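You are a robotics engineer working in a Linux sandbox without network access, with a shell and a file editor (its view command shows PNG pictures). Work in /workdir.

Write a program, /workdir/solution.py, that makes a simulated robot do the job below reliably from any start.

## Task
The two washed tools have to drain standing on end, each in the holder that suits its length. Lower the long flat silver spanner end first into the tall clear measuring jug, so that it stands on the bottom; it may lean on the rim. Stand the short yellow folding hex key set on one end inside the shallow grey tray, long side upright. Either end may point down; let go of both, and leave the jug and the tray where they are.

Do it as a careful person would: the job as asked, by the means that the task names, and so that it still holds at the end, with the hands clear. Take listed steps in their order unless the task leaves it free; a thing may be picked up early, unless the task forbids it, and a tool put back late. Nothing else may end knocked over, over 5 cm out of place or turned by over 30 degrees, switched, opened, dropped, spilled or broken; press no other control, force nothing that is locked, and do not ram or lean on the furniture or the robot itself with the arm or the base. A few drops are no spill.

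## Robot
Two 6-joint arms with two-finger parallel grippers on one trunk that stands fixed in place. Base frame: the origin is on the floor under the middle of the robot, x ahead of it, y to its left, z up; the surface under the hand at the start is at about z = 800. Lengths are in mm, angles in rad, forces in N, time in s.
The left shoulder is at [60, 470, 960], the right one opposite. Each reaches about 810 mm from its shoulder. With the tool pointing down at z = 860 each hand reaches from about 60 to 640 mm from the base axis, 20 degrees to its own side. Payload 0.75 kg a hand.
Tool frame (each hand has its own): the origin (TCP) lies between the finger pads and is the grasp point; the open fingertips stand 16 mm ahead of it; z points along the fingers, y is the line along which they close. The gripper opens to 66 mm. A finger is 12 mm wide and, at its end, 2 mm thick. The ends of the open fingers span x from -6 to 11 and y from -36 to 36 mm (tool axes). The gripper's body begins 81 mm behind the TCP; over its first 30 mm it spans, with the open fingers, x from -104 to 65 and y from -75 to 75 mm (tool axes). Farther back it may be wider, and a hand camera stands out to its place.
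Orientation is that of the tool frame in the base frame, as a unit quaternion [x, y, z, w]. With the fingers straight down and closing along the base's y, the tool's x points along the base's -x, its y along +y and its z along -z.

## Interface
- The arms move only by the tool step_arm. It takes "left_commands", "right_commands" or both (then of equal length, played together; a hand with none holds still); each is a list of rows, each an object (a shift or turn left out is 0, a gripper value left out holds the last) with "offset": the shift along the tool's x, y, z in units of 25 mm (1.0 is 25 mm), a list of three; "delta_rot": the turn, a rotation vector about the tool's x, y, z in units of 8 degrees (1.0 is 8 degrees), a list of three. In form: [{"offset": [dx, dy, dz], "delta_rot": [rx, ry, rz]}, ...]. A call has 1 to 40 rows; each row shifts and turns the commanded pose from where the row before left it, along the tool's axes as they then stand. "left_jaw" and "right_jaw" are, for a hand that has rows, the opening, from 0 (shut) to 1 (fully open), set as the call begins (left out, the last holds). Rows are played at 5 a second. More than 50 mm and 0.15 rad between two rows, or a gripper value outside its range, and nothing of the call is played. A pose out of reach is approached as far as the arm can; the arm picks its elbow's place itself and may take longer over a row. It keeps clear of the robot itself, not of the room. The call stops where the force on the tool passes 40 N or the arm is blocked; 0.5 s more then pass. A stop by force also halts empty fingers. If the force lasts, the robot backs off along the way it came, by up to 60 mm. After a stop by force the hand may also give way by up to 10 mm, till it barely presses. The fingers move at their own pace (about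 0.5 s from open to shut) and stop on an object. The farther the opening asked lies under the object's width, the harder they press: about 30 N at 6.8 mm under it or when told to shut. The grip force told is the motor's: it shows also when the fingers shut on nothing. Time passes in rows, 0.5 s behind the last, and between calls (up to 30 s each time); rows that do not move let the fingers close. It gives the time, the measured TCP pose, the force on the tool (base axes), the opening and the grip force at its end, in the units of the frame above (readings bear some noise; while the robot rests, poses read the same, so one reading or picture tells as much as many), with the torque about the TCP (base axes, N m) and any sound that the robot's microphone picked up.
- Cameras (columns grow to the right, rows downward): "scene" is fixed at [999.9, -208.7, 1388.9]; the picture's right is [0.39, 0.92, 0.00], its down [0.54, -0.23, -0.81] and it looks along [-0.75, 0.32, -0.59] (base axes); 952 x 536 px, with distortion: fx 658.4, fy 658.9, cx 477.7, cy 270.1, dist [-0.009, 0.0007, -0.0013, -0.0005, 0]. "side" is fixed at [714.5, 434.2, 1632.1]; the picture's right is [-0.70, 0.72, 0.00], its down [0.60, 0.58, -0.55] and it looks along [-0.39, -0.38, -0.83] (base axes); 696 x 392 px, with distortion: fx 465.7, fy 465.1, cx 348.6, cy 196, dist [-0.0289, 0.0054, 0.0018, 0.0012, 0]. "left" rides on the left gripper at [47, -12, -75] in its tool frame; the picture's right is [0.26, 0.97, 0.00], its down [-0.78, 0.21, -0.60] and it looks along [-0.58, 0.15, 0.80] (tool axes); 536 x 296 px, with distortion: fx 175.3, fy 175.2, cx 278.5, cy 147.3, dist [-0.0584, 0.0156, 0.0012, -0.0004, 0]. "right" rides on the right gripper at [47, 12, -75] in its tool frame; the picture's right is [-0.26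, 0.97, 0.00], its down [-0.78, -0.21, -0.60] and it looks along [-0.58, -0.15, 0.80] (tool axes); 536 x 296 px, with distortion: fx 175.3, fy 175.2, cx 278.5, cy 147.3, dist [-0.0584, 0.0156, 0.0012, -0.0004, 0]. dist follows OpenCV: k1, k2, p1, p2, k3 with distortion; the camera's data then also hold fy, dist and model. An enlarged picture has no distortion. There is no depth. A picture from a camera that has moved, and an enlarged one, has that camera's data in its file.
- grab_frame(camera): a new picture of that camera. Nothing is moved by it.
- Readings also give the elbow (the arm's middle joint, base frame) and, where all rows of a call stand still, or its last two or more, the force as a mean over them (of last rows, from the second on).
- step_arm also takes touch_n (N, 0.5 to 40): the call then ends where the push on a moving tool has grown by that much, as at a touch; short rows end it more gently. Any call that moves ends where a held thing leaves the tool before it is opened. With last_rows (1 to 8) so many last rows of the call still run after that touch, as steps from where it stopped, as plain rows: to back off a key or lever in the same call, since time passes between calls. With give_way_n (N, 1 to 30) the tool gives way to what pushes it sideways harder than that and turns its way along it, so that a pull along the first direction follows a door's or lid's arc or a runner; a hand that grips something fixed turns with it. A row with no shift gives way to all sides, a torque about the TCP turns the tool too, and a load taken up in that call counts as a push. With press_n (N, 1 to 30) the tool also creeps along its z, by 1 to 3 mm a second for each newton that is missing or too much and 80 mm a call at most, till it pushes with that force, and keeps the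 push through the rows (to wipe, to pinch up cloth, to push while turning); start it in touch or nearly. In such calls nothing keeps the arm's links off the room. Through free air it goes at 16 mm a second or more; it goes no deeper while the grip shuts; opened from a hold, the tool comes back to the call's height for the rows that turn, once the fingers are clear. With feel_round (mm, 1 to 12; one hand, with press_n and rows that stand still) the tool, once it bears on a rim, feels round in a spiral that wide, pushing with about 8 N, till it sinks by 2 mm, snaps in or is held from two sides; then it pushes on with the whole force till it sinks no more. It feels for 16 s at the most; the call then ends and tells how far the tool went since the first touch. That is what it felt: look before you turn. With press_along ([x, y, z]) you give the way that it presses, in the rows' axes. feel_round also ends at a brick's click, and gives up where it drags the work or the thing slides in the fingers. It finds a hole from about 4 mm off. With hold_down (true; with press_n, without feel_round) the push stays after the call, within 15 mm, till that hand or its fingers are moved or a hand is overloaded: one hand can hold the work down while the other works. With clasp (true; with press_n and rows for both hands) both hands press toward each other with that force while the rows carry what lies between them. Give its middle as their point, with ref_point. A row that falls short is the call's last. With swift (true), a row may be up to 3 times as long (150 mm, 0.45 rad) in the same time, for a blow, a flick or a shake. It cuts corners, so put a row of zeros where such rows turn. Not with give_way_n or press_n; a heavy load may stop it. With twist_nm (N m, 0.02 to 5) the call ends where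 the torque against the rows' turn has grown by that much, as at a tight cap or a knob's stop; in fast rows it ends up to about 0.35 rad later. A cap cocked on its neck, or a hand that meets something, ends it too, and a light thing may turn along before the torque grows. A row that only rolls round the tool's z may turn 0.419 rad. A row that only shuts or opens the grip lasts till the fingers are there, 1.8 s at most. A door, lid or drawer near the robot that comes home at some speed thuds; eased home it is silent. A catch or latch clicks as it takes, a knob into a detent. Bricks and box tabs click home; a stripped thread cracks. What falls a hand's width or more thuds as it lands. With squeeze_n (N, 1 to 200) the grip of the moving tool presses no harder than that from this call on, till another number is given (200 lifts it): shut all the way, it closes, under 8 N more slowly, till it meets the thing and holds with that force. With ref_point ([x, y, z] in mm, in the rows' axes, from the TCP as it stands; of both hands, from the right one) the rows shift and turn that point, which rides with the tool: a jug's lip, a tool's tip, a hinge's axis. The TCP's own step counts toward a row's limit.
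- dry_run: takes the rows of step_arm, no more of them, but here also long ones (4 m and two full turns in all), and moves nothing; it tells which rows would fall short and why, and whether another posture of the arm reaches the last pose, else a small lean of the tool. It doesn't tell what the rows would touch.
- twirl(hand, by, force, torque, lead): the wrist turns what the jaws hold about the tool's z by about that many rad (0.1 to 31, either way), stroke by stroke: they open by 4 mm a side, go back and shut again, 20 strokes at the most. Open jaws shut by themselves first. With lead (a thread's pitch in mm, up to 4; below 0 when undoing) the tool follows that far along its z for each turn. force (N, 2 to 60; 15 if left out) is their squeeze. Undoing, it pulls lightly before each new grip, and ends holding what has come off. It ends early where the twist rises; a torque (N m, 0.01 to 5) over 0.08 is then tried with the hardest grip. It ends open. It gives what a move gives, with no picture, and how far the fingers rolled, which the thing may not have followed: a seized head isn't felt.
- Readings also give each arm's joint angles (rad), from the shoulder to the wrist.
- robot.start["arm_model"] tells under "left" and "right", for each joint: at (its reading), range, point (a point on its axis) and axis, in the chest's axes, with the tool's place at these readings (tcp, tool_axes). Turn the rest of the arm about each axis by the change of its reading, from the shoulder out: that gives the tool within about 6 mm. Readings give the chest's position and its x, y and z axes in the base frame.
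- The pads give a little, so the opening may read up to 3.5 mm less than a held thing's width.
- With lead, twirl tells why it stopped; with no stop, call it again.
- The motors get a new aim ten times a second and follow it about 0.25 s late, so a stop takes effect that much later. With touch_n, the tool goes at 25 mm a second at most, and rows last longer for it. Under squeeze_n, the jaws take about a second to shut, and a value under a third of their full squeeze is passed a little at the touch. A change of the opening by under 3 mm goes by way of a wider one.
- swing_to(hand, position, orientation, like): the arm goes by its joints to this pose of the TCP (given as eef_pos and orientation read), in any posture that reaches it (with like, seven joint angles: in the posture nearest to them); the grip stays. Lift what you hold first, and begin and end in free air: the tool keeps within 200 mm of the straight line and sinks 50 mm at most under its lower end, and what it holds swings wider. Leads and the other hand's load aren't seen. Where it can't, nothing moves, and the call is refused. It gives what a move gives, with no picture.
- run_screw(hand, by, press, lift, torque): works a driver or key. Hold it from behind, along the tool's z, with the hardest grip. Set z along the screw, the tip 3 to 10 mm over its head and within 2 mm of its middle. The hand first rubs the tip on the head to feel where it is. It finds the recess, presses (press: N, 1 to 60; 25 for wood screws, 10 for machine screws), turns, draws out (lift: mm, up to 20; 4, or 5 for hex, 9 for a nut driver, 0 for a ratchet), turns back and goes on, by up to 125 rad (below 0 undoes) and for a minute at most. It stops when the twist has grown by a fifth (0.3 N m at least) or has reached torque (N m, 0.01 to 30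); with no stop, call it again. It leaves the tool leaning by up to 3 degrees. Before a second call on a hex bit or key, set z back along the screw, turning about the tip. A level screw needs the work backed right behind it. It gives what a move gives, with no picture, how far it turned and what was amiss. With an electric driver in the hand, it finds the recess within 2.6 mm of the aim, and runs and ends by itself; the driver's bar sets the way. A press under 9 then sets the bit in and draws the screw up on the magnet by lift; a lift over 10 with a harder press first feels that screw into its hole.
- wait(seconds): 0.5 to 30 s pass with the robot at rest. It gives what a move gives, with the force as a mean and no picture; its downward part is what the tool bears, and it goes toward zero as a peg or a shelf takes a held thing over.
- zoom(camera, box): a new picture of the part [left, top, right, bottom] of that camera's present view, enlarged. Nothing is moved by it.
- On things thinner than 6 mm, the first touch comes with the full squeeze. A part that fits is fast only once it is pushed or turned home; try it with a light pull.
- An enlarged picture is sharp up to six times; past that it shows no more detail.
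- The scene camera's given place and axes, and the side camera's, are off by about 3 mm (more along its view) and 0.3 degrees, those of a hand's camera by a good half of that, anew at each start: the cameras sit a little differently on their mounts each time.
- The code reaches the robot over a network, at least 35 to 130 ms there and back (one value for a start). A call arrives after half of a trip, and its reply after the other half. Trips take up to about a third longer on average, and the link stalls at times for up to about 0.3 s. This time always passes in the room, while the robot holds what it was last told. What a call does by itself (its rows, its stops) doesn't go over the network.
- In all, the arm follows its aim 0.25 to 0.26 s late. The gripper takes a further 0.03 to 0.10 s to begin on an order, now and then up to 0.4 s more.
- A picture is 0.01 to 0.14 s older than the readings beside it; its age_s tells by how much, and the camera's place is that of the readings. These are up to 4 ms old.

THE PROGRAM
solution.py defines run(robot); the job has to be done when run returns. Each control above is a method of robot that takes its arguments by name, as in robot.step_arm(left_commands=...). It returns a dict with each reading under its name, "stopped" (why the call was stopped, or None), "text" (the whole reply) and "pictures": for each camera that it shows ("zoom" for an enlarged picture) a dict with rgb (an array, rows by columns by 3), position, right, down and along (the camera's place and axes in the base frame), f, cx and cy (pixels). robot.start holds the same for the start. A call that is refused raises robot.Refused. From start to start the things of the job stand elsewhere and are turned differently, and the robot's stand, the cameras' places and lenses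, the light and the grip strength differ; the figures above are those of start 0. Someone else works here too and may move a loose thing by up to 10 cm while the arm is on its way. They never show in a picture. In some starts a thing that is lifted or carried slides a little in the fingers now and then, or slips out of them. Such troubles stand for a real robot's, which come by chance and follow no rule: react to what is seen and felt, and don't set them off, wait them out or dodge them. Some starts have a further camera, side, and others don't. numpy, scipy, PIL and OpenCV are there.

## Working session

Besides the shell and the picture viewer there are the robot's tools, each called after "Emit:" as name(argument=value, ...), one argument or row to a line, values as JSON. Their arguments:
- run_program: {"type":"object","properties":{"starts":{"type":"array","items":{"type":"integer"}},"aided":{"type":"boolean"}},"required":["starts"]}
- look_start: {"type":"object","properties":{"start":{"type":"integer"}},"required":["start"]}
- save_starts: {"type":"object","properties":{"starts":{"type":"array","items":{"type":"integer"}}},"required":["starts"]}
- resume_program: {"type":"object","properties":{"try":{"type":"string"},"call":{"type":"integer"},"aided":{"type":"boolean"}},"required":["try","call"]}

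Start 0 reads:
time: 0.0
left_eef_pos: [301.9, 185.9, 1081.7]
left_orientation: [0.001, 1.0, 0.005, -0.003]
left_force: [0.5, -1.4, -0.2]
left_moment: [0.03, 0.03, 0.03]
left_finger_gap: 65.9
left_finger_force: 0.1
left_joint angles: [0.866, 0.058, 0.0, 1.429, 0.0, 1.667, 0.864]
left_elbow: [110.0, 412.0, 1255.9]
right_eef_pos: [352.6, -33.4, 988.4]
right_orientation: [-0.001, 1.0, -0.006, -0.003]
right_force: [-1.8, -2.4, -0.8]
right_moment: [0.03, -0.03, 0.0]
right_finger_gap: 65.9
right_finger_force: 0.1
right_joint angles: [0.981, 0.653, 0.0, 0.833, 0.0, 1.672, 0.979]
right_elbow: [188.0, -279.0, 1162.0]
chest position: [0.1, 0.1, 960.0]
chest axes: [[1.0, -0.0002, 0.0], [0.0002, 1.0, 0.0], [0.0, 0.0, 1.0]]
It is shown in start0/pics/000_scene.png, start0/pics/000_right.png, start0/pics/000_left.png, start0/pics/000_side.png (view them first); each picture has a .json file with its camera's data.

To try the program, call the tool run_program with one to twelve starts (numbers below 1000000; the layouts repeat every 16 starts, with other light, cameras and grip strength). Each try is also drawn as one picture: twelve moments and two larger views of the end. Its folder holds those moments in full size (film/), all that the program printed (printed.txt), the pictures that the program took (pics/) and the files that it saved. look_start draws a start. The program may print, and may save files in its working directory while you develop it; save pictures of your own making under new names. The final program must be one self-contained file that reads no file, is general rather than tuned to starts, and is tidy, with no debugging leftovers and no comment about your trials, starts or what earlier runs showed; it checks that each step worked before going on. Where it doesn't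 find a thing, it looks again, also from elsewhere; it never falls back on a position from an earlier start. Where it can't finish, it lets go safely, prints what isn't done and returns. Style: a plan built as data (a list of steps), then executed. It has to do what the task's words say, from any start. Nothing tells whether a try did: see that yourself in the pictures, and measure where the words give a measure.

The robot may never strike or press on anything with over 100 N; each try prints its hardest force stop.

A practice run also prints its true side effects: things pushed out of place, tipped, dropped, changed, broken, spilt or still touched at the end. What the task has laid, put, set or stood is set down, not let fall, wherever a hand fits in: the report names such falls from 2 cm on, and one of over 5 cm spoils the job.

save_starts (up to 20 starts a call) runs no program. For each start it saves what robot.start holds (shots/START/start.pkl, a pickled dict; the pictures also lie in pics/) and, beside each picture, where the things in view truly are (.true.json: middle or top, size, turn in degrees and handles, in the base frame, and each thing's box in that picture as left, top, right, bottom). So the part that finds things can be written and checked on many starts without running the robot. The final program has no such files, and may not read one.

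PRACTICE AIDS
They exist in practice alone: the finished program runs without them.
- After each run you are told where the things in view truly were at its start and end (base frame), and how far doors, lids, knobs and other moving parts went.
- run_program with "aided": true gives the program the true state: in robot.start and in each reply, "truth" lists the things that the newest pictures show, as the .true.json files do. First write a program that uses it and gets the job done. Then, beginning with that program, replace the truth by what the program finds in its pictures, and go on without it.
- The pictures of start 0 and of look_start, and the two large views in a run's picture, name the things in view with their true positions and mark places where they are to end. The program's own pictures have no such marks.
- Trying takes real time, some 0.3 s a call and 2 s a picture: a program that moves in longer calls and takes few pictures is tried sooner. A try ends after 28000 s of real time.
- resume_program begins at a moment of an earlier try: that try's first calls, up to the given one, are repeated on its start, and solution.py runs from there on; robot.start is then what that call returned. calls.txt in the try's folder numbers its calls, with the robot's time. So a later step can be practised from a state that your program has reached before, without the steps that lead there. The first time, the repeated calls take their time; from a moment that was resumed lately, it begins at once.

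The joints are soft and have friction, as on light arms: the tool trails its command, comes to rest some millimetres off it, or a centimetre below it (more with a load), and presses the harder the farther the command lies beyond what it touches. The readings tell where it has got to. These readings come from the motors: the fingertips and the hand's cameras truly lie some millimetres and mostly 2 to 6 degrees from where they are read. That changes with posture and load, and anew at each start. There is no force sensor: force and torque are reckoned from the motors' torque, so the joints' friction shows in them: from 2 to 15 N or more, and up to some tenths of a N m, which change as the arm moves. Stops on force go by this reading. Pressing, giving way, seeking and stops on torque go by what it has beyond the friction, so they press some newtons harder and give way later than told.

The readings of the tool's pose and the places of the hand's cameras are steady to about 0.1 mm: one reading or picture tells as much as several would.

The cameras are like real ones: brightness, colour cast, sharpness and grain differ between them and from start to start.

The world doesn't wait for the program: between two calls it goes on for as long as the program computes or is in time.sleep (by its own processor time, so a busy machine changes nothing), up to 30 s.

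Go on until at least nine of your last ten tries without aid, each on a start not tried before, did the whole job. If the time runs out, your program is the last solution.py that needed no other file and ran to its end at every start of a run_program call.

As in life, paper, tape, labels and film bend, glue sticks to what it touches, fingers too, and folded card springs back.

```bash
cd /workdir; ls -laR . | head -50; for f in start0/pics/*.json; do echo $f; cat $f; echo; done; nproc; free -g; python3 -c "import cv2, scipy, numpy; print(cv2.__version__, scipy.__version__, numpy.__version__)"; pip list 2>/dev/null
```

```text
.:
total 16
drwxr-xr-x  4 agent agent 4096 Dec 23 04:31 .
drwxr-xr-x 22 root  root  4096 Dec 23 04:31 ..
drwxr-xr-x  2 agent agent 4096 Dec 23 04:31 pics
drwxr-xr-x  3 agent agent 4096 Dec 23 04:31 start0

./pics:
total 8
drwxr-xr-x 2 agent agent 4096 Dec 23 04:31 .
drwxr-xr-x 4 agent agent 4096 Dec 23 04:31 ..

./start0:
total 12
drwxr-xr-x 3 agent agent 4096 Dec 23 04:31 .
drwxr-xr-x 4 agent agent 4096 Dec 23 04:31 ..
drwxr-xr-x 2 agent agent 4096 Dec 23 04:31 pics

./start0/pics:
total 1592
drwxr-xr-x 2 agent agent   4096 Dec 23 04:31 .
drwxr-xr-x 3 agent agent   4096 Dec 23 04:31 ..
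-rw-r--r-- 1 agent agent    273 Jan  1  1970 000_left.json
-rw-r--r-- 1 agent agent 254927 Jan  1  1970 000_left.png
-rw-r--r-- 1 agent agent    276 Jan  1  1970 000_right.json
-rw-r--r-- 1 agent agent 219281 Jan  1  1970 000_right.png
-rw-r--r-- 1 agent agent    274 Jan  1  1970 000_scene.json
-rw-r--r-- 1 agent agent 705407 Jan  1  1970 000_scene.png
-rw-r--r-- 1 agent agent    273 Jan  1  1970 000_side.json
-rw-r--r-- 1 agent agent 415605 Jan  1  1970 000_side.png
start0/pics/000_left.json
{"position": [255.6, 172.8, 1157.5], "right": [-0.2553, 0.9668, 0.0105], "down": [0.7795, 0.1994, 0.5938], "along": [0.572, 0.1598, -0.8046], "f": 175.3, "cx": 278.5, "cy": 147.3, "fy": 175.2, "dist": [-0.0584, 0.0156, 0.0012, -0.0004, 0], "model": "radial", "age_s": 0.03}
start0/pics/000_right.json
{"position": [305.4, -20.3, 1064.3], "right": [0.2545, 0.9669, -0.0143], "down": [0.7805, -0.1966, 0.5934], "along": [0.571, -0.1622, -0.8048], "f": 175.3, "cx": 278.5, "cy": 147.3, "fy": 175.2, "dist": [-0.0584, 0.0156, 0.0012, -0.0004, 0], "model": "radial", "age_s": 0.016}
start0/pics/000_scene.json
{"position": [999.9, -208.7, 1388.9], "right": [0.3909, 0.9204, 0.0], "down": [0.5394, -0.2291, -0.8103], "along": [-0.7458, 0.3168, -0.586], "f": 658.4, "cx": 477.7, "cy": 270.1, "fy": 658.9, "dist": [-0.009, 0.0007, -0.0013, -0.0005, 0], "model": "radial", "age_s": 0.051}
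start0/pics/000_side.json
{"position": [714.5, 434.2, 1632.1], "right": [-0.6986, 0.7155, 0.0], "down": [0.5972, 0.5832, -0.5507], "along": [-0.394, -0.3847, -0.8347], "f": 465.7, "cx": 348.6, "cy": 196.0, "fy": 465.1, "dist": [-0.0289, 0.0054, 0.0018, 0.0012, 0], "model": "radial", "age_s": 0.047}
2
               total        used        free      shared  buff/cache   available
Mem:               3           0           3           0           0           3
Swap:              0           0           0
4.12.0 1.16.1 2.3.5
```

View /workdir/start0/pics/000_scene.png

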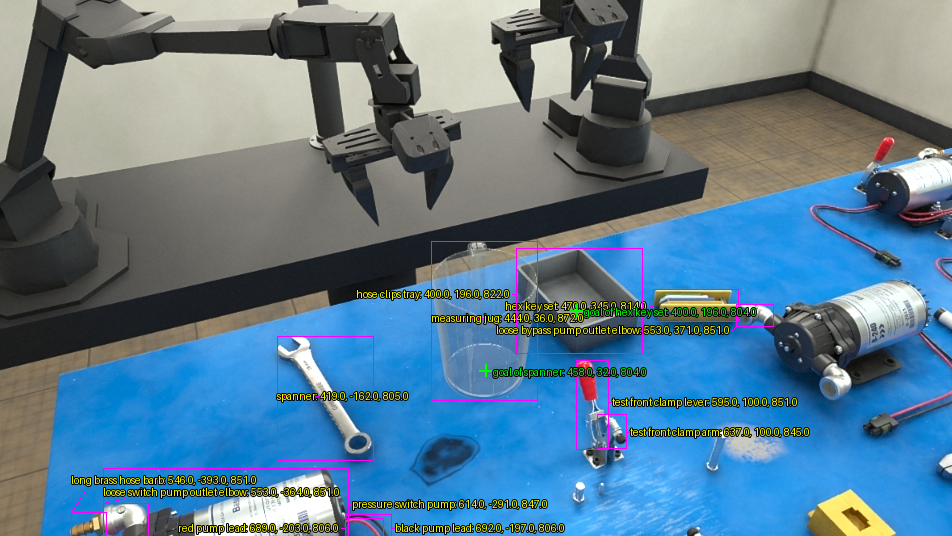

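View /workdir/start0/pics/000_right.png

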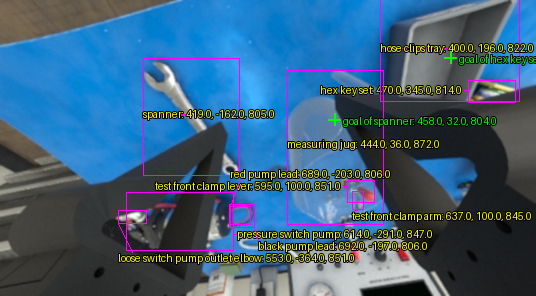

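View /workdir/start0/pics/000_left.png

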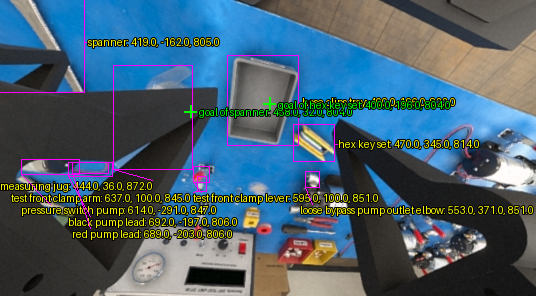

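View /workdir/start0/pics/000_side.png

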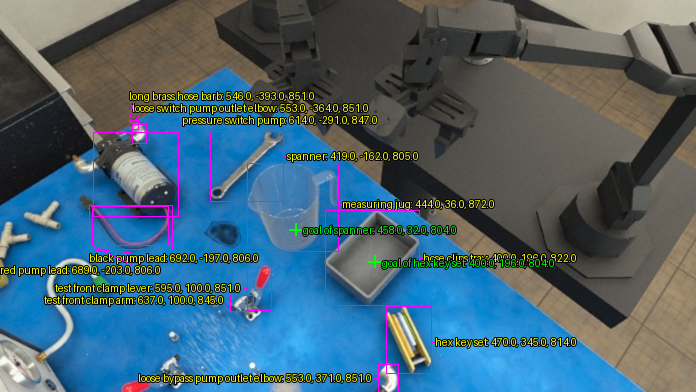

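Emit:
save_starts(
  starts=[0,1,2,3,4,5,6,7,8,9,10,11,12,13,14,15],
)

```text
shots/0: start.pkl, pics/000_scene.true.json, pics/000_right.true.json, pics/000_left.true.json, pics/000_side.true.json
shots/1: start.pkl, pics/000_scene.true.json, pics/000_right.true.json, pics/000_left.true.json, pics/000_side.true.json
shots/2: start.pkl, pics/000_scene.true.json, pics/000_right.true.json, pics/000_left.true.json, pics/000_side.true.json
shots/3: start.pkl, pics/000_scene.true.json, pics/000_right.true.json, pics/000_left.true.json, pics/000_side.true.json
shots/4: start.pkl, pics/000_scene.true.json, pics/000_right.true.json, pics/000_left.true.json, pics/000_side.true.json
shots/5: start.pkl, pics/000_scene.true.json, pics/000_right.true.json, pics/000_left.true.json, pics/000_side.true.json
shots/6: start.pkl, pics/000_scene.true.json, pics/000_right.true.json, pics/000_left.true.json, pics/000_side.true.json
shots/7: start.pkl, pics/000_scene.true.json, pics/000_right.true.json, pics/000_left.true.json, pics/000_side.true.json
shots/8: start.pkl, pics/000_scene.true.json, pics/000_right.true.json, pics/000_left.true.json, pics/000_side.true.json
shots/9: start.pkl, pics/000_scene.true.json, pics/000_right.true.json, pics/000_left.true.json, pics/000_side.true.json
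shots/10: start.pkl, pics/000_scene.true.json, pics/000_right.true.json, pics/000_left.true.json, pics/000_side.true.json
shots/11: start.pkl, pics/000_scene.true.json, pics/000_right.true.json, pics/000_left.true.json, pics/000_side.true.json
shots/12: start.pkl, pics/000_scene.true.json, pics/000_right.true.json, pics/000_left.true.json, pics/000_side.true.json
shots/13: start.pkl, pics/000_scene.true.json, pics/000_right.true.json, pics/000_left.true.json, pics/000_side.true.json
shots/14: start.pkl, pics/000_scene.true.json, pics/000_right.true.json, pics/000_left.true.json, pics/000_side.true.json
shots/15: start.pkl, pics/000_scene.true.json, pics/000_right.true.json, pics/000_left.true.json, pics/000_side.true.json
```

```bash
cd /workdir; ls -R shots/0; cat shots/0/pics/000_scene.true.json; python3 -c "
import pickle
d=pickle.load(open('shots/0/start.pkl','rb'))
for k,v in d.items():
    if k=='pictures':
        for c,p in v.items(): print(c,{a:(b if a!='rgb' else b.shape) for a,b in p.items()})
    else: print(k,':',v)
"
```

```text
shots/0:
pics
start.pkl

shots/0/pics:
000_left.json
000_left.png
000_left.true.json
000_right.json
000_right.png
000_right.true.json
000_scene.json
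000_scene.png
000_scene.true.json
000_side.json
000_side.png
000_side.true.json
{"time_s": 0.0, "things": [{"name": "spanner", "centre": [419.0, -162.0, 805.0], "size": [225.0, 41.0, 12.0], "yaw": -169.0, "tilt": 1, "foot_top_z": [798.0, 812.0], "handles": [[418.0, -162.0, 805.0]], "box": [277, 336, 373, 460]}, {"name": "jug", "top": [458.0, 32.0, 804.0], "size": [72.0, 72.0], "yaw": 162.0}, {"name": "hex key set", "centre": [470.0, 345.0, 814.0], "size": [105.0, 36.0, 28.0], "yaw": 66.0, "tilt": 0, "foot_top_z": [800.0, 828.0], "box": [653, 289, 738, 321]}, {"name": "clip tray", "top": [400.0, 196.0, 804.0], "size": [99.0, 144.0], "yaw": -87.0}, {"name": "measuring jug", "centre": [444.0, 36.0, 872.0], "size": [173.0, 120.0, 145.0], "yaw": 162.0, "tilt": 0, "foot_top_z": [800.0, 945.0], "handles": [[368.0, 61.0, 880.0]], "box": [431, 241, 537, 400]}, {"name": "hose clips tray", "centre": [400.0, 196.0, 822.0], "size": [105.0, 150.0, 45.0], "yaw": -87.0, "tilt": 0, "foot_top_z": [800.0, 845.0], "box": [516, 248, 642, 353]}, {"name": "test front clamp lever", "centre": [595.0, 100.0, 851.0], "handles": [[580.0, 100.0, 874.0]], "moves": "turns", "axis": [0.0, -1.0, 0.0], "pivot": [621.0, 100.0, 812.0], "now": 42.0, "shut_open": [0.0, 42.0], "box": [576, 360, 608, 449]}, {"name": "test front clamp arm", "centre": [637.0, 100.0, 845.0], "moves": "turns", "axis": [0.0, -1.0, 0.0], "pivot": [634.0, 100.0, 824.0], "now": 80.0, "shut_open": [0.0, 80.0], "box": [597, 414, 626, 448]}, {"name": "loose bypass pump outlet elbow", "centre": [553.0, 371.0, 851.0], "moves": "turns", "axis": [1.0, 0.0, 0.0], "pivot": [546.0, 377.0, 851.0], "now": 0.0, "shut_open": [0.0, -90.0], "box": [736, 304, 773, 326]}, {"name": "pressure switch pump", "centre": [614.0, -291.0, 847.0], "size": [217.0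, 106.0, 95.0], "yaw": -90.0, "tilt": 0, "foot_top_z": [800.0, 895.0], "box": [103, 468, 348, 541]}, {"name": "loose switch pump outlet elbow", "centre": [553.0, -364.0, 851.0], "moves": "turns", "axis": [1.0, 0.0, 0.0], "pivot": [546.0, -358.0, 851.0], "now": 0.0, "shut_open": [0.0, -90.0], "box": [103, 503, 148, 536]}, {"name": "black pump lead", "centre": [692.0, -197.0, 806.0], "corners": [[727.0, -309.0, 806.0], [666.0, -144.0, 802.0], [612.0, -174.0, 828.0], [727.0, -309.0, 806.0]], "top_z": 828.0, "box": [345, 514, 391, 541]}, {"name": "red pump lead", "centre": [689.0, -203.0, 806.0], "corners": [[719.0, -309.0, 806.0], [669.0, -153.0, 802.0], [617.0, -175.0, 828.0], [719.0, -309.0, 806.0]], "top_z": 828.0, "box": [345, 518, 383, 541]}, {"name": "long brass hose barb", "centre": [546.0, -393.0, 851.0], "size": [21.0, 18.0, 37.0], "yaw": 90.0, "tilt": 90, "foot_top_z": [840.0, 861.0], "box": [71, 512, 106, 538]}]}stopped : None
text : time: 0.0
left_eef_pos: [301.9, 185.9, 1081.7]
left_orientation: [0.001, 1.0, 0.005, -0.003]
left_force: [0.5, -1.4, -0.2]
left_moment: [0.03, 0.03, 0.03]
left_finger_gap: 65.9
left_finger_force: 0.1
left_joint angles: [0.866, 0.058, 0.0, 1.429, 0.0, 1.667, 0.864]
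left_elbow: [110.0, 412.0, 1255.9]
right_eef_pos: [352.6, -33.4, 988.4]
right_orientation: [-0.001, 1.0, -0.006, -0.003]
right_force: [-1.8, -2.4, -0.8]
right_moment: [0.03, -0.03, 0.0]
right_finger_gap: 65.9
right_finger_force: 0.1
right_joint angles: [0.981, 0.653, 0.0, 0.833, 0.0, 1.672, 0.979]
right_elbow: [188.0, -279.0, 1162.0]
chest position: [0.1, 0.1, 960.0]
chest axes: [[1.0, -0.0002, 0.0], [0.0002, 1.0, 0.0], [0.0, 0.0, 1.0]]
time : 0.0
left_eef_pos : [301.9, 185.9, 1081.7]
left_orientation : [0.001, 1.0, 0.005, -0.003]
left_force : [0.5, -1.4, -0.2]
left_moment : [0.03, 0.03, 0.03]
left_finger_gap : 65.9
left_finger_force : 0.1
left_joint angles : [0.866, 0.058, 0.0, 1.429, 0.0, 1.667, 0.864]
left_elbow : [110.0, 412.0, 1255.9]
right_eef_pos : [352.6, -33.4, 988.4]
right_orientation : [-0.001, 1.0, -0.006, -0.003]
right_force : [-1.8, -2.4, -0.8]
right_moment : [0.03, -0.03, 0.0]
right_finger_gap : 65.9
right_finger_force : 0.1
right_joint angles : [0.981, 0.653, 0.0, 0.833, 0.0, 1.672, 0.979]
right_elbow : [188.0, -279.0, 1162.0]
chest position : [0.1, 0.1, 960.0]
chest axes : [[1.0, -0.0002, 0.0], [0.0002, 1.0, 0.0], [0.0, 0.0, 1.0]]
scene {'position': array([ 999.9, -208.7, 1388.9]), 'right': array([0.3909, 0.9204, 0.    ]), 'down': array([ 0.5394, -0.2291, -0.8103]), 'along': array([-0.7458,  0.3168, -0.586 ]), 'f': 658.4, 'cx': 477.7, 'cy': 270.1, 'fy': 658.9, 'dist': array([-0.009 ,  0.0007, -0.0013, -0.0005,  0.    ]), 'model': 'radial', 'age_s': 0.051, 'rgb': (536, 952, 3)}
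right {'position': array([ 305.4,  -20.3, 1064.3]), 'right': array([ 0.2545,  0.9669, -0.0143]), 'down': array([ 0.7805, -0.1966,  0.5934]), 'along': array([ 0.571 , -0.1622, -0.8048]), 'f': 175.3, 'cx': 278.5, 'cy': 147.3, 'fy': 175.2, 'dist': array([-0.0584,  0.0156,  0.0012, -0.0004,  0.    ]), 'model': 'radial', 'age_s': 0.016, 'rgb': (296, 536, 3)}
left {'position': array([ 255.6,  172.8, 1157.5]), 'right': array([-0.2553,  0.9668,  0.0105]), 'down': array([0.7795, 0.1994, 0.5938]), 'along': array([ 0.572 ,  0.1598, -0.8046]), 'f': 175.3, 'cx': 278.5, 'cy': 147.3, 'fy': 175.2, 'dist': array([-0.0584,  0.0156,  0.0012, -0.0004,  0.    ]), 'model': 'radial', 'age_s': 0.03, 'rgb': (296, 536, 3)}
side {'position': array([ 714.5,  434.2, 1632.1]), 'right': array([-0.6986,  0.7155,  0.    ]), 'down': array([ 0.5972,  0.5832, -0.5507]), 'along': array([-0.394 , -0.3847, -0.8347]), 'f': 465.7, 'cx': 348.6, 'cy': 196.0, 'fy': 465.1, 'dist': array([-0.0289,  0.0054,  0.0018,  0.0012,  0.    ]), 'model': 'radial', 'age_s': 0.047, 'rgb': (392, 696, 3)}
arm_model : {'left': {'at': [0.86586, 0.0569, 0.0, 1.42995, -0.0007, 1.66714, 0.86411], 'range': [[-3.05433, 3.05433], [-1.81514, 1.22173], [0.0, 0.0], [0.03491, 3.10669], [-3.05433, 3.05433], [-1.8326, 2.19911], [-3.05433, 3.05433]], 'point': [[60.0, 470.0, -48.0], [60.0, 470.0, 0.0], [60.0, 470.0, 0.0], [109.6, 411.7, 296.1], [238.7, 260.0, 312.9], [303.3, 184.1, 321.3], [302.5, 185.1, 216.6]], 'axis': [[0.0, 0.0, -1.0], [0.7616, 0.648, 0.0], [0.0, 0.0, 0.0], [0.7616, 0.648, 0.0], [-0.6458, 0.7589, -0.084], [0.7616, 0.6481, 0.0006], [0.0075, -0.0097, 0.9999]], 'slides': [False, False, False, False, False, False, False], 'tcp': [301.9, 186.0, 121.6], 'tool_axes': [[-1.0, 0.0008, 0.0067], [0.0008, 1.0, 0.0097], [-0.0067, 0.0097,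 -0.9999]]}, 'right': {'at': [0.9807, 0.65258, 0.0, 0.83217, 0.00017, 1.67185, 0.97843], 'range': [[-3.05433, 3.05433], [-1.81514, 1.22173], [0.0, 0.0], [0.03491, 3.10669], [-3.05433, 3.05433], [-1.8326, 2.19911], [-3.05433, 3.05433]], 'point': [[60.0, -470.0, -48.1], [60.0, -470.0, 0.0], [60.0, -470.0, 0.0], [187.7, -279.3, 202.2], [298.6, -113.8, 219.4], [354.0, -31.0, 228.0], [353.1, -32.3, 123.3]], 'axis': [[0.0, 0.0, 1.0], [-0.8309, 0.5564, 0.0], [0.0, 0.0, 0.0], [-0.8309, 0.5564, 0.0], [0.5544, 0.8278, 0.086], [-0.8309, 0.5564, 0.0002], [-0.0085, -0.0123, -0.9999]], 'slides': [False, False, False, False, False, False, False], 'tcp': [352.4, -33.4, 28.3], 'tool_axes': [[-1.0, -0.0014, 0.0078], [-0.0015, 0.9999, -0.0123], [-0.0078, -0.0123, -0.9999]]}}
```

```bash
cd /workdir; cat > truth.py <<'E'
import json,glob,pickle
def truth(s):
    t={}
    for f in sorted(glob.glob(f'/workdir/shots/{s}/pics/*.true.json')):
        for th in json.load(open(f))['things']:
            t.setdefault(th['name'],th)
    return t
def start(s): return pickle.load(open(f'/workdir/shots/{s}/start.pkl','rb'))
E
python3 -c "
from truth import *
for s in range(16):
    t=truth(s); d=start(s)
    print('---',s,list(d['pictures']),d['left_eef_pos'],d['right_eef_pos'],d['chest position'],d['chest axes'][0],d['pictures']['scene']['position'],d['pictures']['side']['position'])
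    for n in ['spanner','hex key set','measuring jug','hose clips tray']:
        x=t.get(n); print('  ',n,x and (x['centre'],x['size'],x['yaw'],x['tilt'],x['foot_top_z'],x.get('handles')))
    print('  ',t['jug'])
"
python3 -c "
from truth import *
for s in [0,1]:
  for n,x in truth(s).items(): print(n,{k:v for k,v in x.items() if k in('centre','size','yaw','foot_top_z','top')})
"
python3 -c "
from PIL import Image
for k in range(4):
    im=Image.new('RGB',(1904,1072))
    for i in range(4):
        p=Image.open(f'shots/{4*k+i}/pics/000_scene.png'); im.paste(p,((i%2)*952,(i//2)*536)); print(p.size)
    im.save(f'pics/m{k}.png')
"
```

```text
--- 0 ['scene', 'right', 'left', 'side'] [301.9, 185.9, 1081.7] [352.6, -33.4, 988.4] [0.1, 0.1, 960.0] [1.0, -0.0002, 0.0] [ 999.9 -208.7 1388.9] [ 714.5  434.2 1632.1]
   spanner ([419.0, -162.0, 805.0], [225.0, 41.0, 12.0], -169.0, 1, [798.0, 812.0], [[418.0, -162.0, 805.0]])
   hex key set ([470.0, 345.0, 814.0], [105.0, 36.0, 28.0], 66.0, 0, [800.0, 828.0], None)
   measuring jug ([444.0, 36.0, 872.0], [173.0, 120.0, 145.0], 162.0, 0, [800.0, 945.0], [[368.0, 61.0, 880.0]])
   hose clips tray ([400.0, 196.0, 822.0], [105.0, 150.0, 45.0], -87.0, 0, [800.0, 845.0], None)
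   {'name': 'jug', 'top': [458.0, 32.0, 804.0], 'size': [72.0, 72.0], 'yaw': 162.0}
--- 1 ['scene', 'right', 'left', 'side'] [351.0, 227.7, 1017.3] [350.6, -46.9, 988.4] [0.3, 0.2, 960.1] [1.0, 0.0, 0.0] [ 962.2  347.9 1486.8] [ 802.6 -429.4 1486.8]
   spanner ([416.0, -227.0, 805.0], [225.0, 41.0, 12.0], -2.0, 1, [798.0, 812.0], [[417.0, -228.0, 805.0]])
   hex key set ([356.0, 390.0, 814.0], [105.0, 36.0, 28.0], -62.0, 0, [800.0, 828.0], None)
   measuring jug ([381.0, -21.0, 872.0], [173.0, 120.0, 145.0], -177.0, 0, [800.0, 945.0], [[301.0, -25.0, 880.0]])
   hose clips tray ([315.0, 220.0, 822.0], [105.0, 150.0, 45.0], 172.0, 0, [800.0, 845.0], None)
   {'name': 'jug', 'top': [396.0, -20.0, 804.0], 'size': [72.0, 72.0], 'yaw': -177.0}
--- 2 ['scene', 'right', 'left', 'side'] [326.7, 138.6, 1049.1] [272.8, -98.0, 1067.5] [-0.0, -0.0, 960.2] [1.0, 0.0, 0.0] [ 894.8  322.5 1526.7] [1038.2 -654.9 1739.8]
   spanner ([362.0, -323.0, 805.0], [225.0, 41.0, 12.0], -140.0, 1, [798.0, 812.0], [[361.0, -323.0, 805.0]])
   hex key set ([303.0, 308.0, 814.0], [105.0, 36.0, 28.0], 84.0, 0, [800.0, 828.0], None)
   measuring jug ([376.0, -64.0, 872.0], [173.0, 120.0, 145.0], -19.0, 0, [800.0, 945.0], [[452.0, -89.0, 880.0]])
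   hose clips tray ([307.0, 165.0, 822.0], [105.0, 150.0, 45.0], -102.0, 0, [800.0, 845.0], None)
   {'name': 'jug', 'top': [362.0, -59.0, 804.0], 'size': [72.0, 72.0], 'yaw': -19.0}
--- 3 ['scene', 'right', 'left', 'side'] [388.6, 269.3, 1027.3] [341.1, -94.9, 989.2] [-0.0, 0.1, 960.1] [1.0, 0.0, 0.0] [ 853.   124.6 1565.2] [1164.2 -552.9 2129. ]
   spanner ([349.0, -171.0, 805.0], [225.0, 41.0, 12.0], 3.0, 1, [798.0, 812.0], [[350.0, -172.0, 805.0]])
   hex key set ([494.0, 260.0, 814.0], [105.0, 36.0, 28.0], 0.0, 0, [800.0, 828.0], None)
   measuring jug ([381.0, -32.0, 872.0], [173.0, 120.0, 145.0], -178.0, 0, [800.0, 945.0], [[301.0, -35.0, 880.0]])
   hose clips tray ([492.0, 136.0, 822.0], [105.0, 150.0, 45.0], -93.0, 0, [800.0, 845.0], None)
   {'name': 'jug', 'top': [396.0, -32.0, 804.0], 'size': [72.0, 72.0], 'yaw': -178.0}
--- 4 ['scene', 'right', 'left', 'side'] [381.5, 241.3, 1055.7] [331.8, -123.9, 990.0] [-0.0, 0.0, 960.1] [1.0, -0.0002, 0.0] [ 928.1 -402.8 1401.3] [ 540.5  742.  1916.1]
   spanner ([374.0, -237.0, 805.0], [225.0, 41.0, 12.0], -21.0, 1, [798.0, 812.0], [[375.0, -238.0, 805.0]])
   hex key set ([358.0, 322.0, 814.0], [105.0, 36.0, 28.0], 51.0, 0, [800.0, 828.0], None)
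   measuring jug ([534.0, -57.0, 872.0], [173.0, 120.0, 145.0], 152.0, 0, [800.0, 945.0], [[463.0, -19.0, 880.0]])
   hose clips tray ([475.0, 143.0, 822.0], [105.0, 150.0, 45.0], 85.0, 0, [800.0, 845.0], None)
   {'name': 'jug', 'top': [547.0, -64.0, 804.0], 'size': [72.0, 72.0], 'yaw': 152.0}
--- 5 ['scene', 'right', 'left', 'side'] [328.8, 258.6, 1102.8] [289.7, -10.8, 1035.8] [-0.1, -0.1, 959.9] [1.0, -0.0002, 0.0] [ 614.   441.7 1651.9] [ 975.1 -122.5 1458.6]
   spanner ([338.0, -180.0, 805.0], [225.0, 41.0, 12.0], 107.0, 1, [798.0, 812.0], [[338.0, -179.0, 805.0]])
   hex key set ([398.0, 349.0, 814.0], [105.0, 36.0, 28.0], -95.0, 0, [800.0, 828.0], None)
   measuring jug ([497.0, 173.0, 872.0], [173.0, 120.0, 145.0], 61.0, 0, [800.0, 945.0], [[536.0, 243.0, 880.0]])
   hose clips tray ([331.0, 197.0, 822.0], [105.0, 150.0, 45.0], 179.0, 0, [800.0, 845.0], None)
   {'name': 'jug', 'top': [490.0, 160.0, 804.0], 'size': [72.0, 72.0], 'yaw': 61.0}
--- 6 ['scene', 'right', 'left', 'side'] [351.9, 225.8, 1064.5] [288.9, -25.4, 1046.9] [-0.0, 0.1, 960.0] [1.0, 0.0, 0.0] [ 904.5 -196.4 1513.3] [1.5362e+03 3.0000e-01 2.0030e+03]
   spanner ([494.0, -114.0, 805.0], [225.0, 41.0, 12.0], 2.0, 1, [798.0, 812.0], [[495.0, -115.0, 805.0]])
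   hex key set ([288.0, 297.0, 814.0], [105.0, 36.0, 28.0], 78.0, 0, [800.0, 828.0], None)
   measuring jug ([402.0, 49.0, 872.0], [173.0, 120.0, 145.0], 156.0, 0, [800.0, 945.0], [[328.0, 82.0, 880.0]])
   hose clips tray ([553.0, 249.0, 822.0], [105.0, 150.0, 45.0], -146.0, 0, [800.0, 845.0], None)
   {'name': 'jug', 'top': [415.0, 43.0, 804.0], 'size': [72.0, 72.0], 'yaw': 156.0}
--- 7 ['scene', 'right', 'left', 'side'] [286.2, 209.2, 1116.7] [335.3, -111.7, 1035.0] [0.0, 0.1, 960.0] [1.0, -0.0002, 0.0] [ 999.    71.9 1537.7] [ 621.1 -545.8 1537.7]
   spanner ([326.0, -226.0, 805.0], [225.0, 41.0, 12.0], 35.0, 1, [798.0, 812.0], [[327.0, -226.0, 805.0]])
   hex key set ([433.0, 368.0, 814.0], [105.0, 36.0, 28.0], 165.0, 0, [800.0, 828.0], None)
   measuring jug ([465.0, -13.0, 872.0], [173.0, 120.0, 145.0], 156.0, 0, [800.0, 945.0], [[391.0, 19.0, 880.0]])
   hose clips tray ([525.0, 170.0, 822.0], [105.0, 150.0, 45.0], 71.0, 0, [800.0, 845.0], None)
   {'name': 'jug', 'top': [478.0, -19.0, 804.0], 'size': [72.0, 72.0], 'yaw': 156.0}
--- 8 ['scene', 'right', 'left', 'side'] [303.5, 183.1, 1117.4] [280.3, -75.2, 1051.9] [-0.0, 0.0, 960.1] [1.0, -0.0002, 0.0] [ 667.5  401.9 1606.5] [1097.3   47.5 1869.9]
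   spanner ([403.0, -245.0, 805.0], [225.0, 41.0, 12.0], 125.0, 1, [798.0, 812.0], [[403.0, -244.0, 805.0]])
   hex key set ([377.0, 261.0, 814.0], [105.0, 36.0, 28.0], -164.0, 0, [800.0, 828.0], None)
   measuring jug ([470.0, -10.0, 872.0], [173.0, 120.0, 145.0], -11.0, 0, [800.0, 945.0], [[549.0, -26.0, 880.0]])
   hose clips tray ([380.0, 150.0, 822.0], [105.0, 150.0, 45.0], -90.0, 0, [800.0, 845.0], None)
   {'name': 'jug', 'top': [456.0, -7.0, 804.0], 'size': [72.0, 72.0], 'yaw': -11.0}
--- 9 ['scene', 'right', 'left', 'side'] [434.3, 379.0, 1027.8] [286.0, -47.5, 1070.3] [-0.0, 0.1, 959.7] [1.0, 0.0, 0.0] [ 946.1 -242.4 1957.3] [ 265.6 -641.1 1957.3]
   spanner ([376.0, -183.0, 805.0], [225.0, 41.0, 12.0], 60.0, 1, [798.0, 812.0], [[377.0, -182.0, 805.0]])
   hex key set ([287.0, 370.0, 814.0], [105.0, 36.0, 28.0], 73.0, 0, [800.0, 828.0], None)
   measuring jug ([331.0, 9.0, 872.0], [173.0, 120.0, 145.0], 2.0, 0, [800.0, 945.0], [[411.0, 12.0, 880.0]])
   hose clips tray ([494.0, 228.0, 822.0], [105.0, 150.0, 45.0], 87.0, 0, [800.0, 845.0], None)
   {'name': 'jug', 'top': [316.0, 9.0, 804.0], 'size': [72.0, 72.0], 'yaw': 2.0}
--- 10 ['scene', 'right', 'left', 'side'] [357.8, 216.7, 1035.0] [337.6, -106.9, 989.6] [0.1, -0.0, 960.0] [1.0, 0.0, 0.0] [ 407.4 -534.5 1579.2] [1019.9   64.8 1579.2]
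   spanner ([392.0, -195.0, 805.0], [225.0, 41.0, 12.0], -10.0, 1, [798.0, 812.0], [[393.0, -196.0, 805.0]])
   hex key set ([464.0, 355.0, 814.0], [105.0, 36.0, 28.0], 6.0, 0, [800.0, 828.0], None)
   measuring jug ([564.0, -37.0, 872.0], [173.0, 120.0, 145.0], 77.0, 0, [800.0, 945.0], [[582.0, 42.0, 880.0]])
   hose clips tray ([589.0, 161.0, 822.0], [105.0, 150.0, 45.0], 126.0, 0, [800.0, 845.0], None)
   {'name': 'jug', 'top': [561.0, -51.0, 804.0], 'size': [72.0, 72.0], 'yaw': 77.0}
--- 11 ['scene', 'right', 'left', 'side'] [331.4, 125.7, 1015.5] [279.0, -78.8, 1063.5] [0.1, 0.1, 960.0] [1.0, -0.0002, 0.0] [ 946.2  -45.3 1622.8] [ 582.7  496.7 1622.8]
   spanner ([513.0, -274.0, 805.0], [225.0, 41.0, 12.0], 74.0, 1, [798.0, 812.0], [[514.0, -273.0, 805.0]])
   hex key set ([543.0, 246.0, 814.0], [105.0, 36.0, 28.0], 44.0, 0, [800.0, 828.0], None)
   measuring jug ([466.0, -26.0, 872.0], [173.0, 120.0, 145.0], 4.0, 0, [800.0, 945.0], [[546.0, -21.0, 880.0]])
   hose clips tray ([374.0, 147.0, 822.0], [105.0, 150.0, 45.0], -112.0, 0, [800.0, 845.0], None)
   {'name': 'jug', 'top': [451.0, -27.0, 804.0], 'size': [72.0, 72.0], 'yaw': 4.0}
--- 12 ['scene', 'right', 'left', 'side'] [387.5, 265.2, 1072.9] [347.2, -68.8, 1017.5] [0.1, 0.2, 960.0] [1.0, 0.0, 0.0] [ 902.6  157.8 1654.9] [ 859.3  735.8 1877.9]
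   spanner ([440.0, -234.0, 805.0], [225.0, 41.0, 12.0], -5.0, 1, [798.0, 812.0], [[441.0, -235.0, 805.0]])
   hex key set ([418.0, 375.0, 814.0], [105.0, 36.0, 28.0], 113.0, 0, [800.0, 828.0], None)
   measuring jug ([433.0, -59.0, 872.0], [173.0, 120.0, 145.0], -16.0, 0, [800.0, 945.0], [[510.0, -81.0, 880.0]])
   hose clips tray ([485.0, 139.0, 822.0], [105.0, 150.0, 45.0], -34.0, 0, [800.0, 845.0], None)
   {'name': 'jug', 'top': [419.0, -55.0, 804.0], 'size': [72.0, 72.0], 'yaw': -16.0}
--- 13 ['scene', 'right', 'left', 'side'] [421.0, 284.1, 1017.1] [329.5, -129.7, 990.4] [-0.1, -0.2, 959.9] [1.0, -0.0002, 0.0] [ 758.1 -379.3 1463.6] [1178.3   63.  1688.8]
   spanner ([354.0, -133.0, 805.0], [225.0, 41.0, 12.0], -110.0, 1, [798.0, 812.0], [[353.0, -134.0, 805.0]])
   hex key set ([480.0, 209.0, 814.0], [105.0, 36.0, 28.0], -168.0, 0, [800.0, 828.0], None)
   measuring jug ([525.0, -12.0, 872.0], [173.0, 120.0, 145.0], 4.0, 0, [800.0, 945.0], [[605.0, -6.0, 880.0]])
   hose clips tray ([334.0, 123.0, 822.0], [105.0, 150.0, 45.0], 179.0, 0, [800.0, 845.0], None)
   {'name': 'jug', 'top': [510.0, -13.0, 804.0], 'size': [72.0, 72.0], 'yaw': 4.0}
--- 14 ['scene', 'right', 'left', 'side'] [343.8, 239.6, 1086.2] [329.0, -130.2, 1017.4] [-0.1, 0.1, 960.1] [1.0, 0.0, 0.0] [1000.5  113.1 1431.7] [1109.1 -576.3 1625.5]
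   spanner ([318.0, -200.0, 805.0], [225.0, 41.0, 12.0], -126.0, 1, [798.0, 812.0], [[317.0, -200.0, 805.0]])
   hex key set ([492.0, 299.0, 814.0], [105.0, 36.0, 28.0], 179.0, 0, [800.0, 828.0], None)
   measuring jug ([533.0, -42.0, 872.0], [173.0, 120.0, 145.0], 13.0, 0, [800.0, 945.0], [[612.0, -24.0, 880.0]])
   hose clips tray ([381.0, 144.0, 822.0], [105.0, 150.0, 45.0], 96.0, 0, [800.0, 845.0], None)
   {'name': 'jug', 'top': [519.0, -45.0, 804.0], 'size': [72.0, 72.0], 'yaw': 13.0}
--- 15 ['scene', 'right', 'left', 'side'] [383.1, 227.2, 1046.9] [283.4, -60.6, 1042.7] [0.2, 0.0, 959.9] [1.0, -0.0002, 0.0] [-134.   292.1 1602.1] [ 871.7  440.2 1866.4]
   spanner ([300.0, -171.0, 805.0], [225.0, 41.0, 12.0], 90.0, 1, [798.0, 812.0], [[301.0, -170.0, 805.0]])
   hex key set ([280.0, 283.0, 814.0], [105.0, 36.0, 28.0], -107.0, 0, [800.0, 828.0], None)
   measuring jug ([470.0, 10.0, 872.0], [173.0, 120.0, 145.0], 169.0, 0, [800.0, 945.0], [[391.0, 24.0, 880.0]])
   hose clips tray ([441.0, 159.0, 822.0], [105.0, 150.0, 45.0], 87.0, 0, [800.0, 845.0], None)
   {'name': 'jug', 'top': [484.0, 7.0, 804.0], 'size': [72.0, 72.0], 'yaw': 169.0}
spanner {'centre': [419.0, -162.0, 805.0], 'size': [225.0, 41.0, 12.0], 'yaw': -169.0, 'foot_top_z': [798.0, 812.0]}
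jug {'top': [458.0, 32.0, 804.0], 'size': [72.0, 72.0], 'yaw': 162.0}
hex key set {'centre': [470.0, 345.0, 814.0], 'size': [105.0, 36.0, 28.0], 'yaw': 66.0, 'foot_top_z': [800.0, 828.0]}
clip tray {'top': [400.0, 196.0, 804.0], 'size': [99.0, 144.0], 'yaw': -87.0}
measuring jug {'centre': [444.0, 36.0, 872.0], 'size': [173.0, 120.0, 145.0], 'yaw': 162.0, 'foot_top_z': [800.0, 945.0]}
hose clips tray {'centre': [400.0, 196.0, 822.0], 'size': [105.0, 150.0, 45.0], 'yaw': -87.0, 'foot_top_z': [800.0, 845.0]}
test front clamp lever {'centre': [595.0, 100.0, 851.0]}
test front clamp arm {'centre': [637.0, 100.0, 845.0]}
loose bypass pump outlet elbow {'centre': [553.0, 371.0, 851.0]}
pressure switch pump {'centre': [614.0, -291.0, 847.0], 'size': [217.0, 106.0, 95.0], 'yaw': -90.0, 'foot_top_z': [800.0, 895.0]}
loose switch pump outlet elbow {'centre': [553.0, -364.0, 851.0]}
black pump lead {'centre': [692.0, -197.0, 806.0]}
red pump lead {'centre': [689.0, -203.0, 806.0]}
long brass hose barb {'centre': [546.0, -393.0, 851.0], 'size': [21.0, 18.0, 37.0], 'yaw': 90.0, 'foot_top_z': [840.0, 861.0]}
spanner {'centre': [416.0, -227.0, 805.0], 'size': [225.0, 41.0, 12.0], 'yaw': -2.0, 'foot_top_z': [798.0, 812.0]}
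jug {'top': [396.0, -20.0, 804.0], 'size': [72.0, 72.0], 'yaw': -177.0}
hex key set {'centre': [356.0, 390.0, 814.0], 'size': [105.0, 36.0, 28.0], 'yaw': -62.0, 'foot_top_z': [800.0, 828.0]}
clip tray {'top': [315.0, 220.0, 804.0], 'size': [99.0, 144.0], 'yaw': 172.0}
measuring jug {'centre': [381.0, -21.0, 872.0], 'size': [173.0, 120.0, 145.0], 'yaw': -177.0, 'foot_top_z': [800.0, 945.0]}
hose clips tray {'centre': [315.0, 220.0, 822.0], 'size': [105.0, 150.0, 45.0], 'yaw': 172.0, 'foot_top_z': [800.0, 845.0]}
loose bypass pump outlet elbow {'centre': [553.0, 321.0, 851.0]}
test front clamp lever {'centre': [595.0, 50.0, 851.0]}
test front clamp arm {'centre': [637.0, 50.0, 845.0]}
bypass pump {'centre': [615.0, 405.0, 847.0], 'size': [196.0, 104.0, 95.0], 'yaw': -90.0, 'foot_top_z': [800.0, 895.0]}
loose bypass pump inlet elbow {'centre': [677.0, 321.0, 851.0]}
pressure switch pump {'centre': [614.0, -341.0, 847.0], 'size': [217.0, 106.0, 95.0], 'yaw': -90.0, 'foot_top_z': [800.0, 895.0]}
black pump lead {'centre': [692.0, -247.0, 806.0]}
red pump lead {'centre': [689.0, -253.0, 806.0]}
loose switch pump outlet elbow {'centre': [553.0, -414.0, 851.0]}
loose bypass pump connector {'centre': [723.0, 358.0, 807.0], 'size': [15.0, 19.0, 36.0], 'yaw': -86.0, 'foot_top_z': [800.0, 815.0]}
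(952, 536)
(952, 536)
(952, 536)
(952, 536)
(952, 536)
(952, 536)
(952, 536)
(952, 536)
(952, 536)
(952, 536)
(952, 536)
(952, 536)
(952, 536)
(952, 536)
(952, 536)
(952, 536)
```

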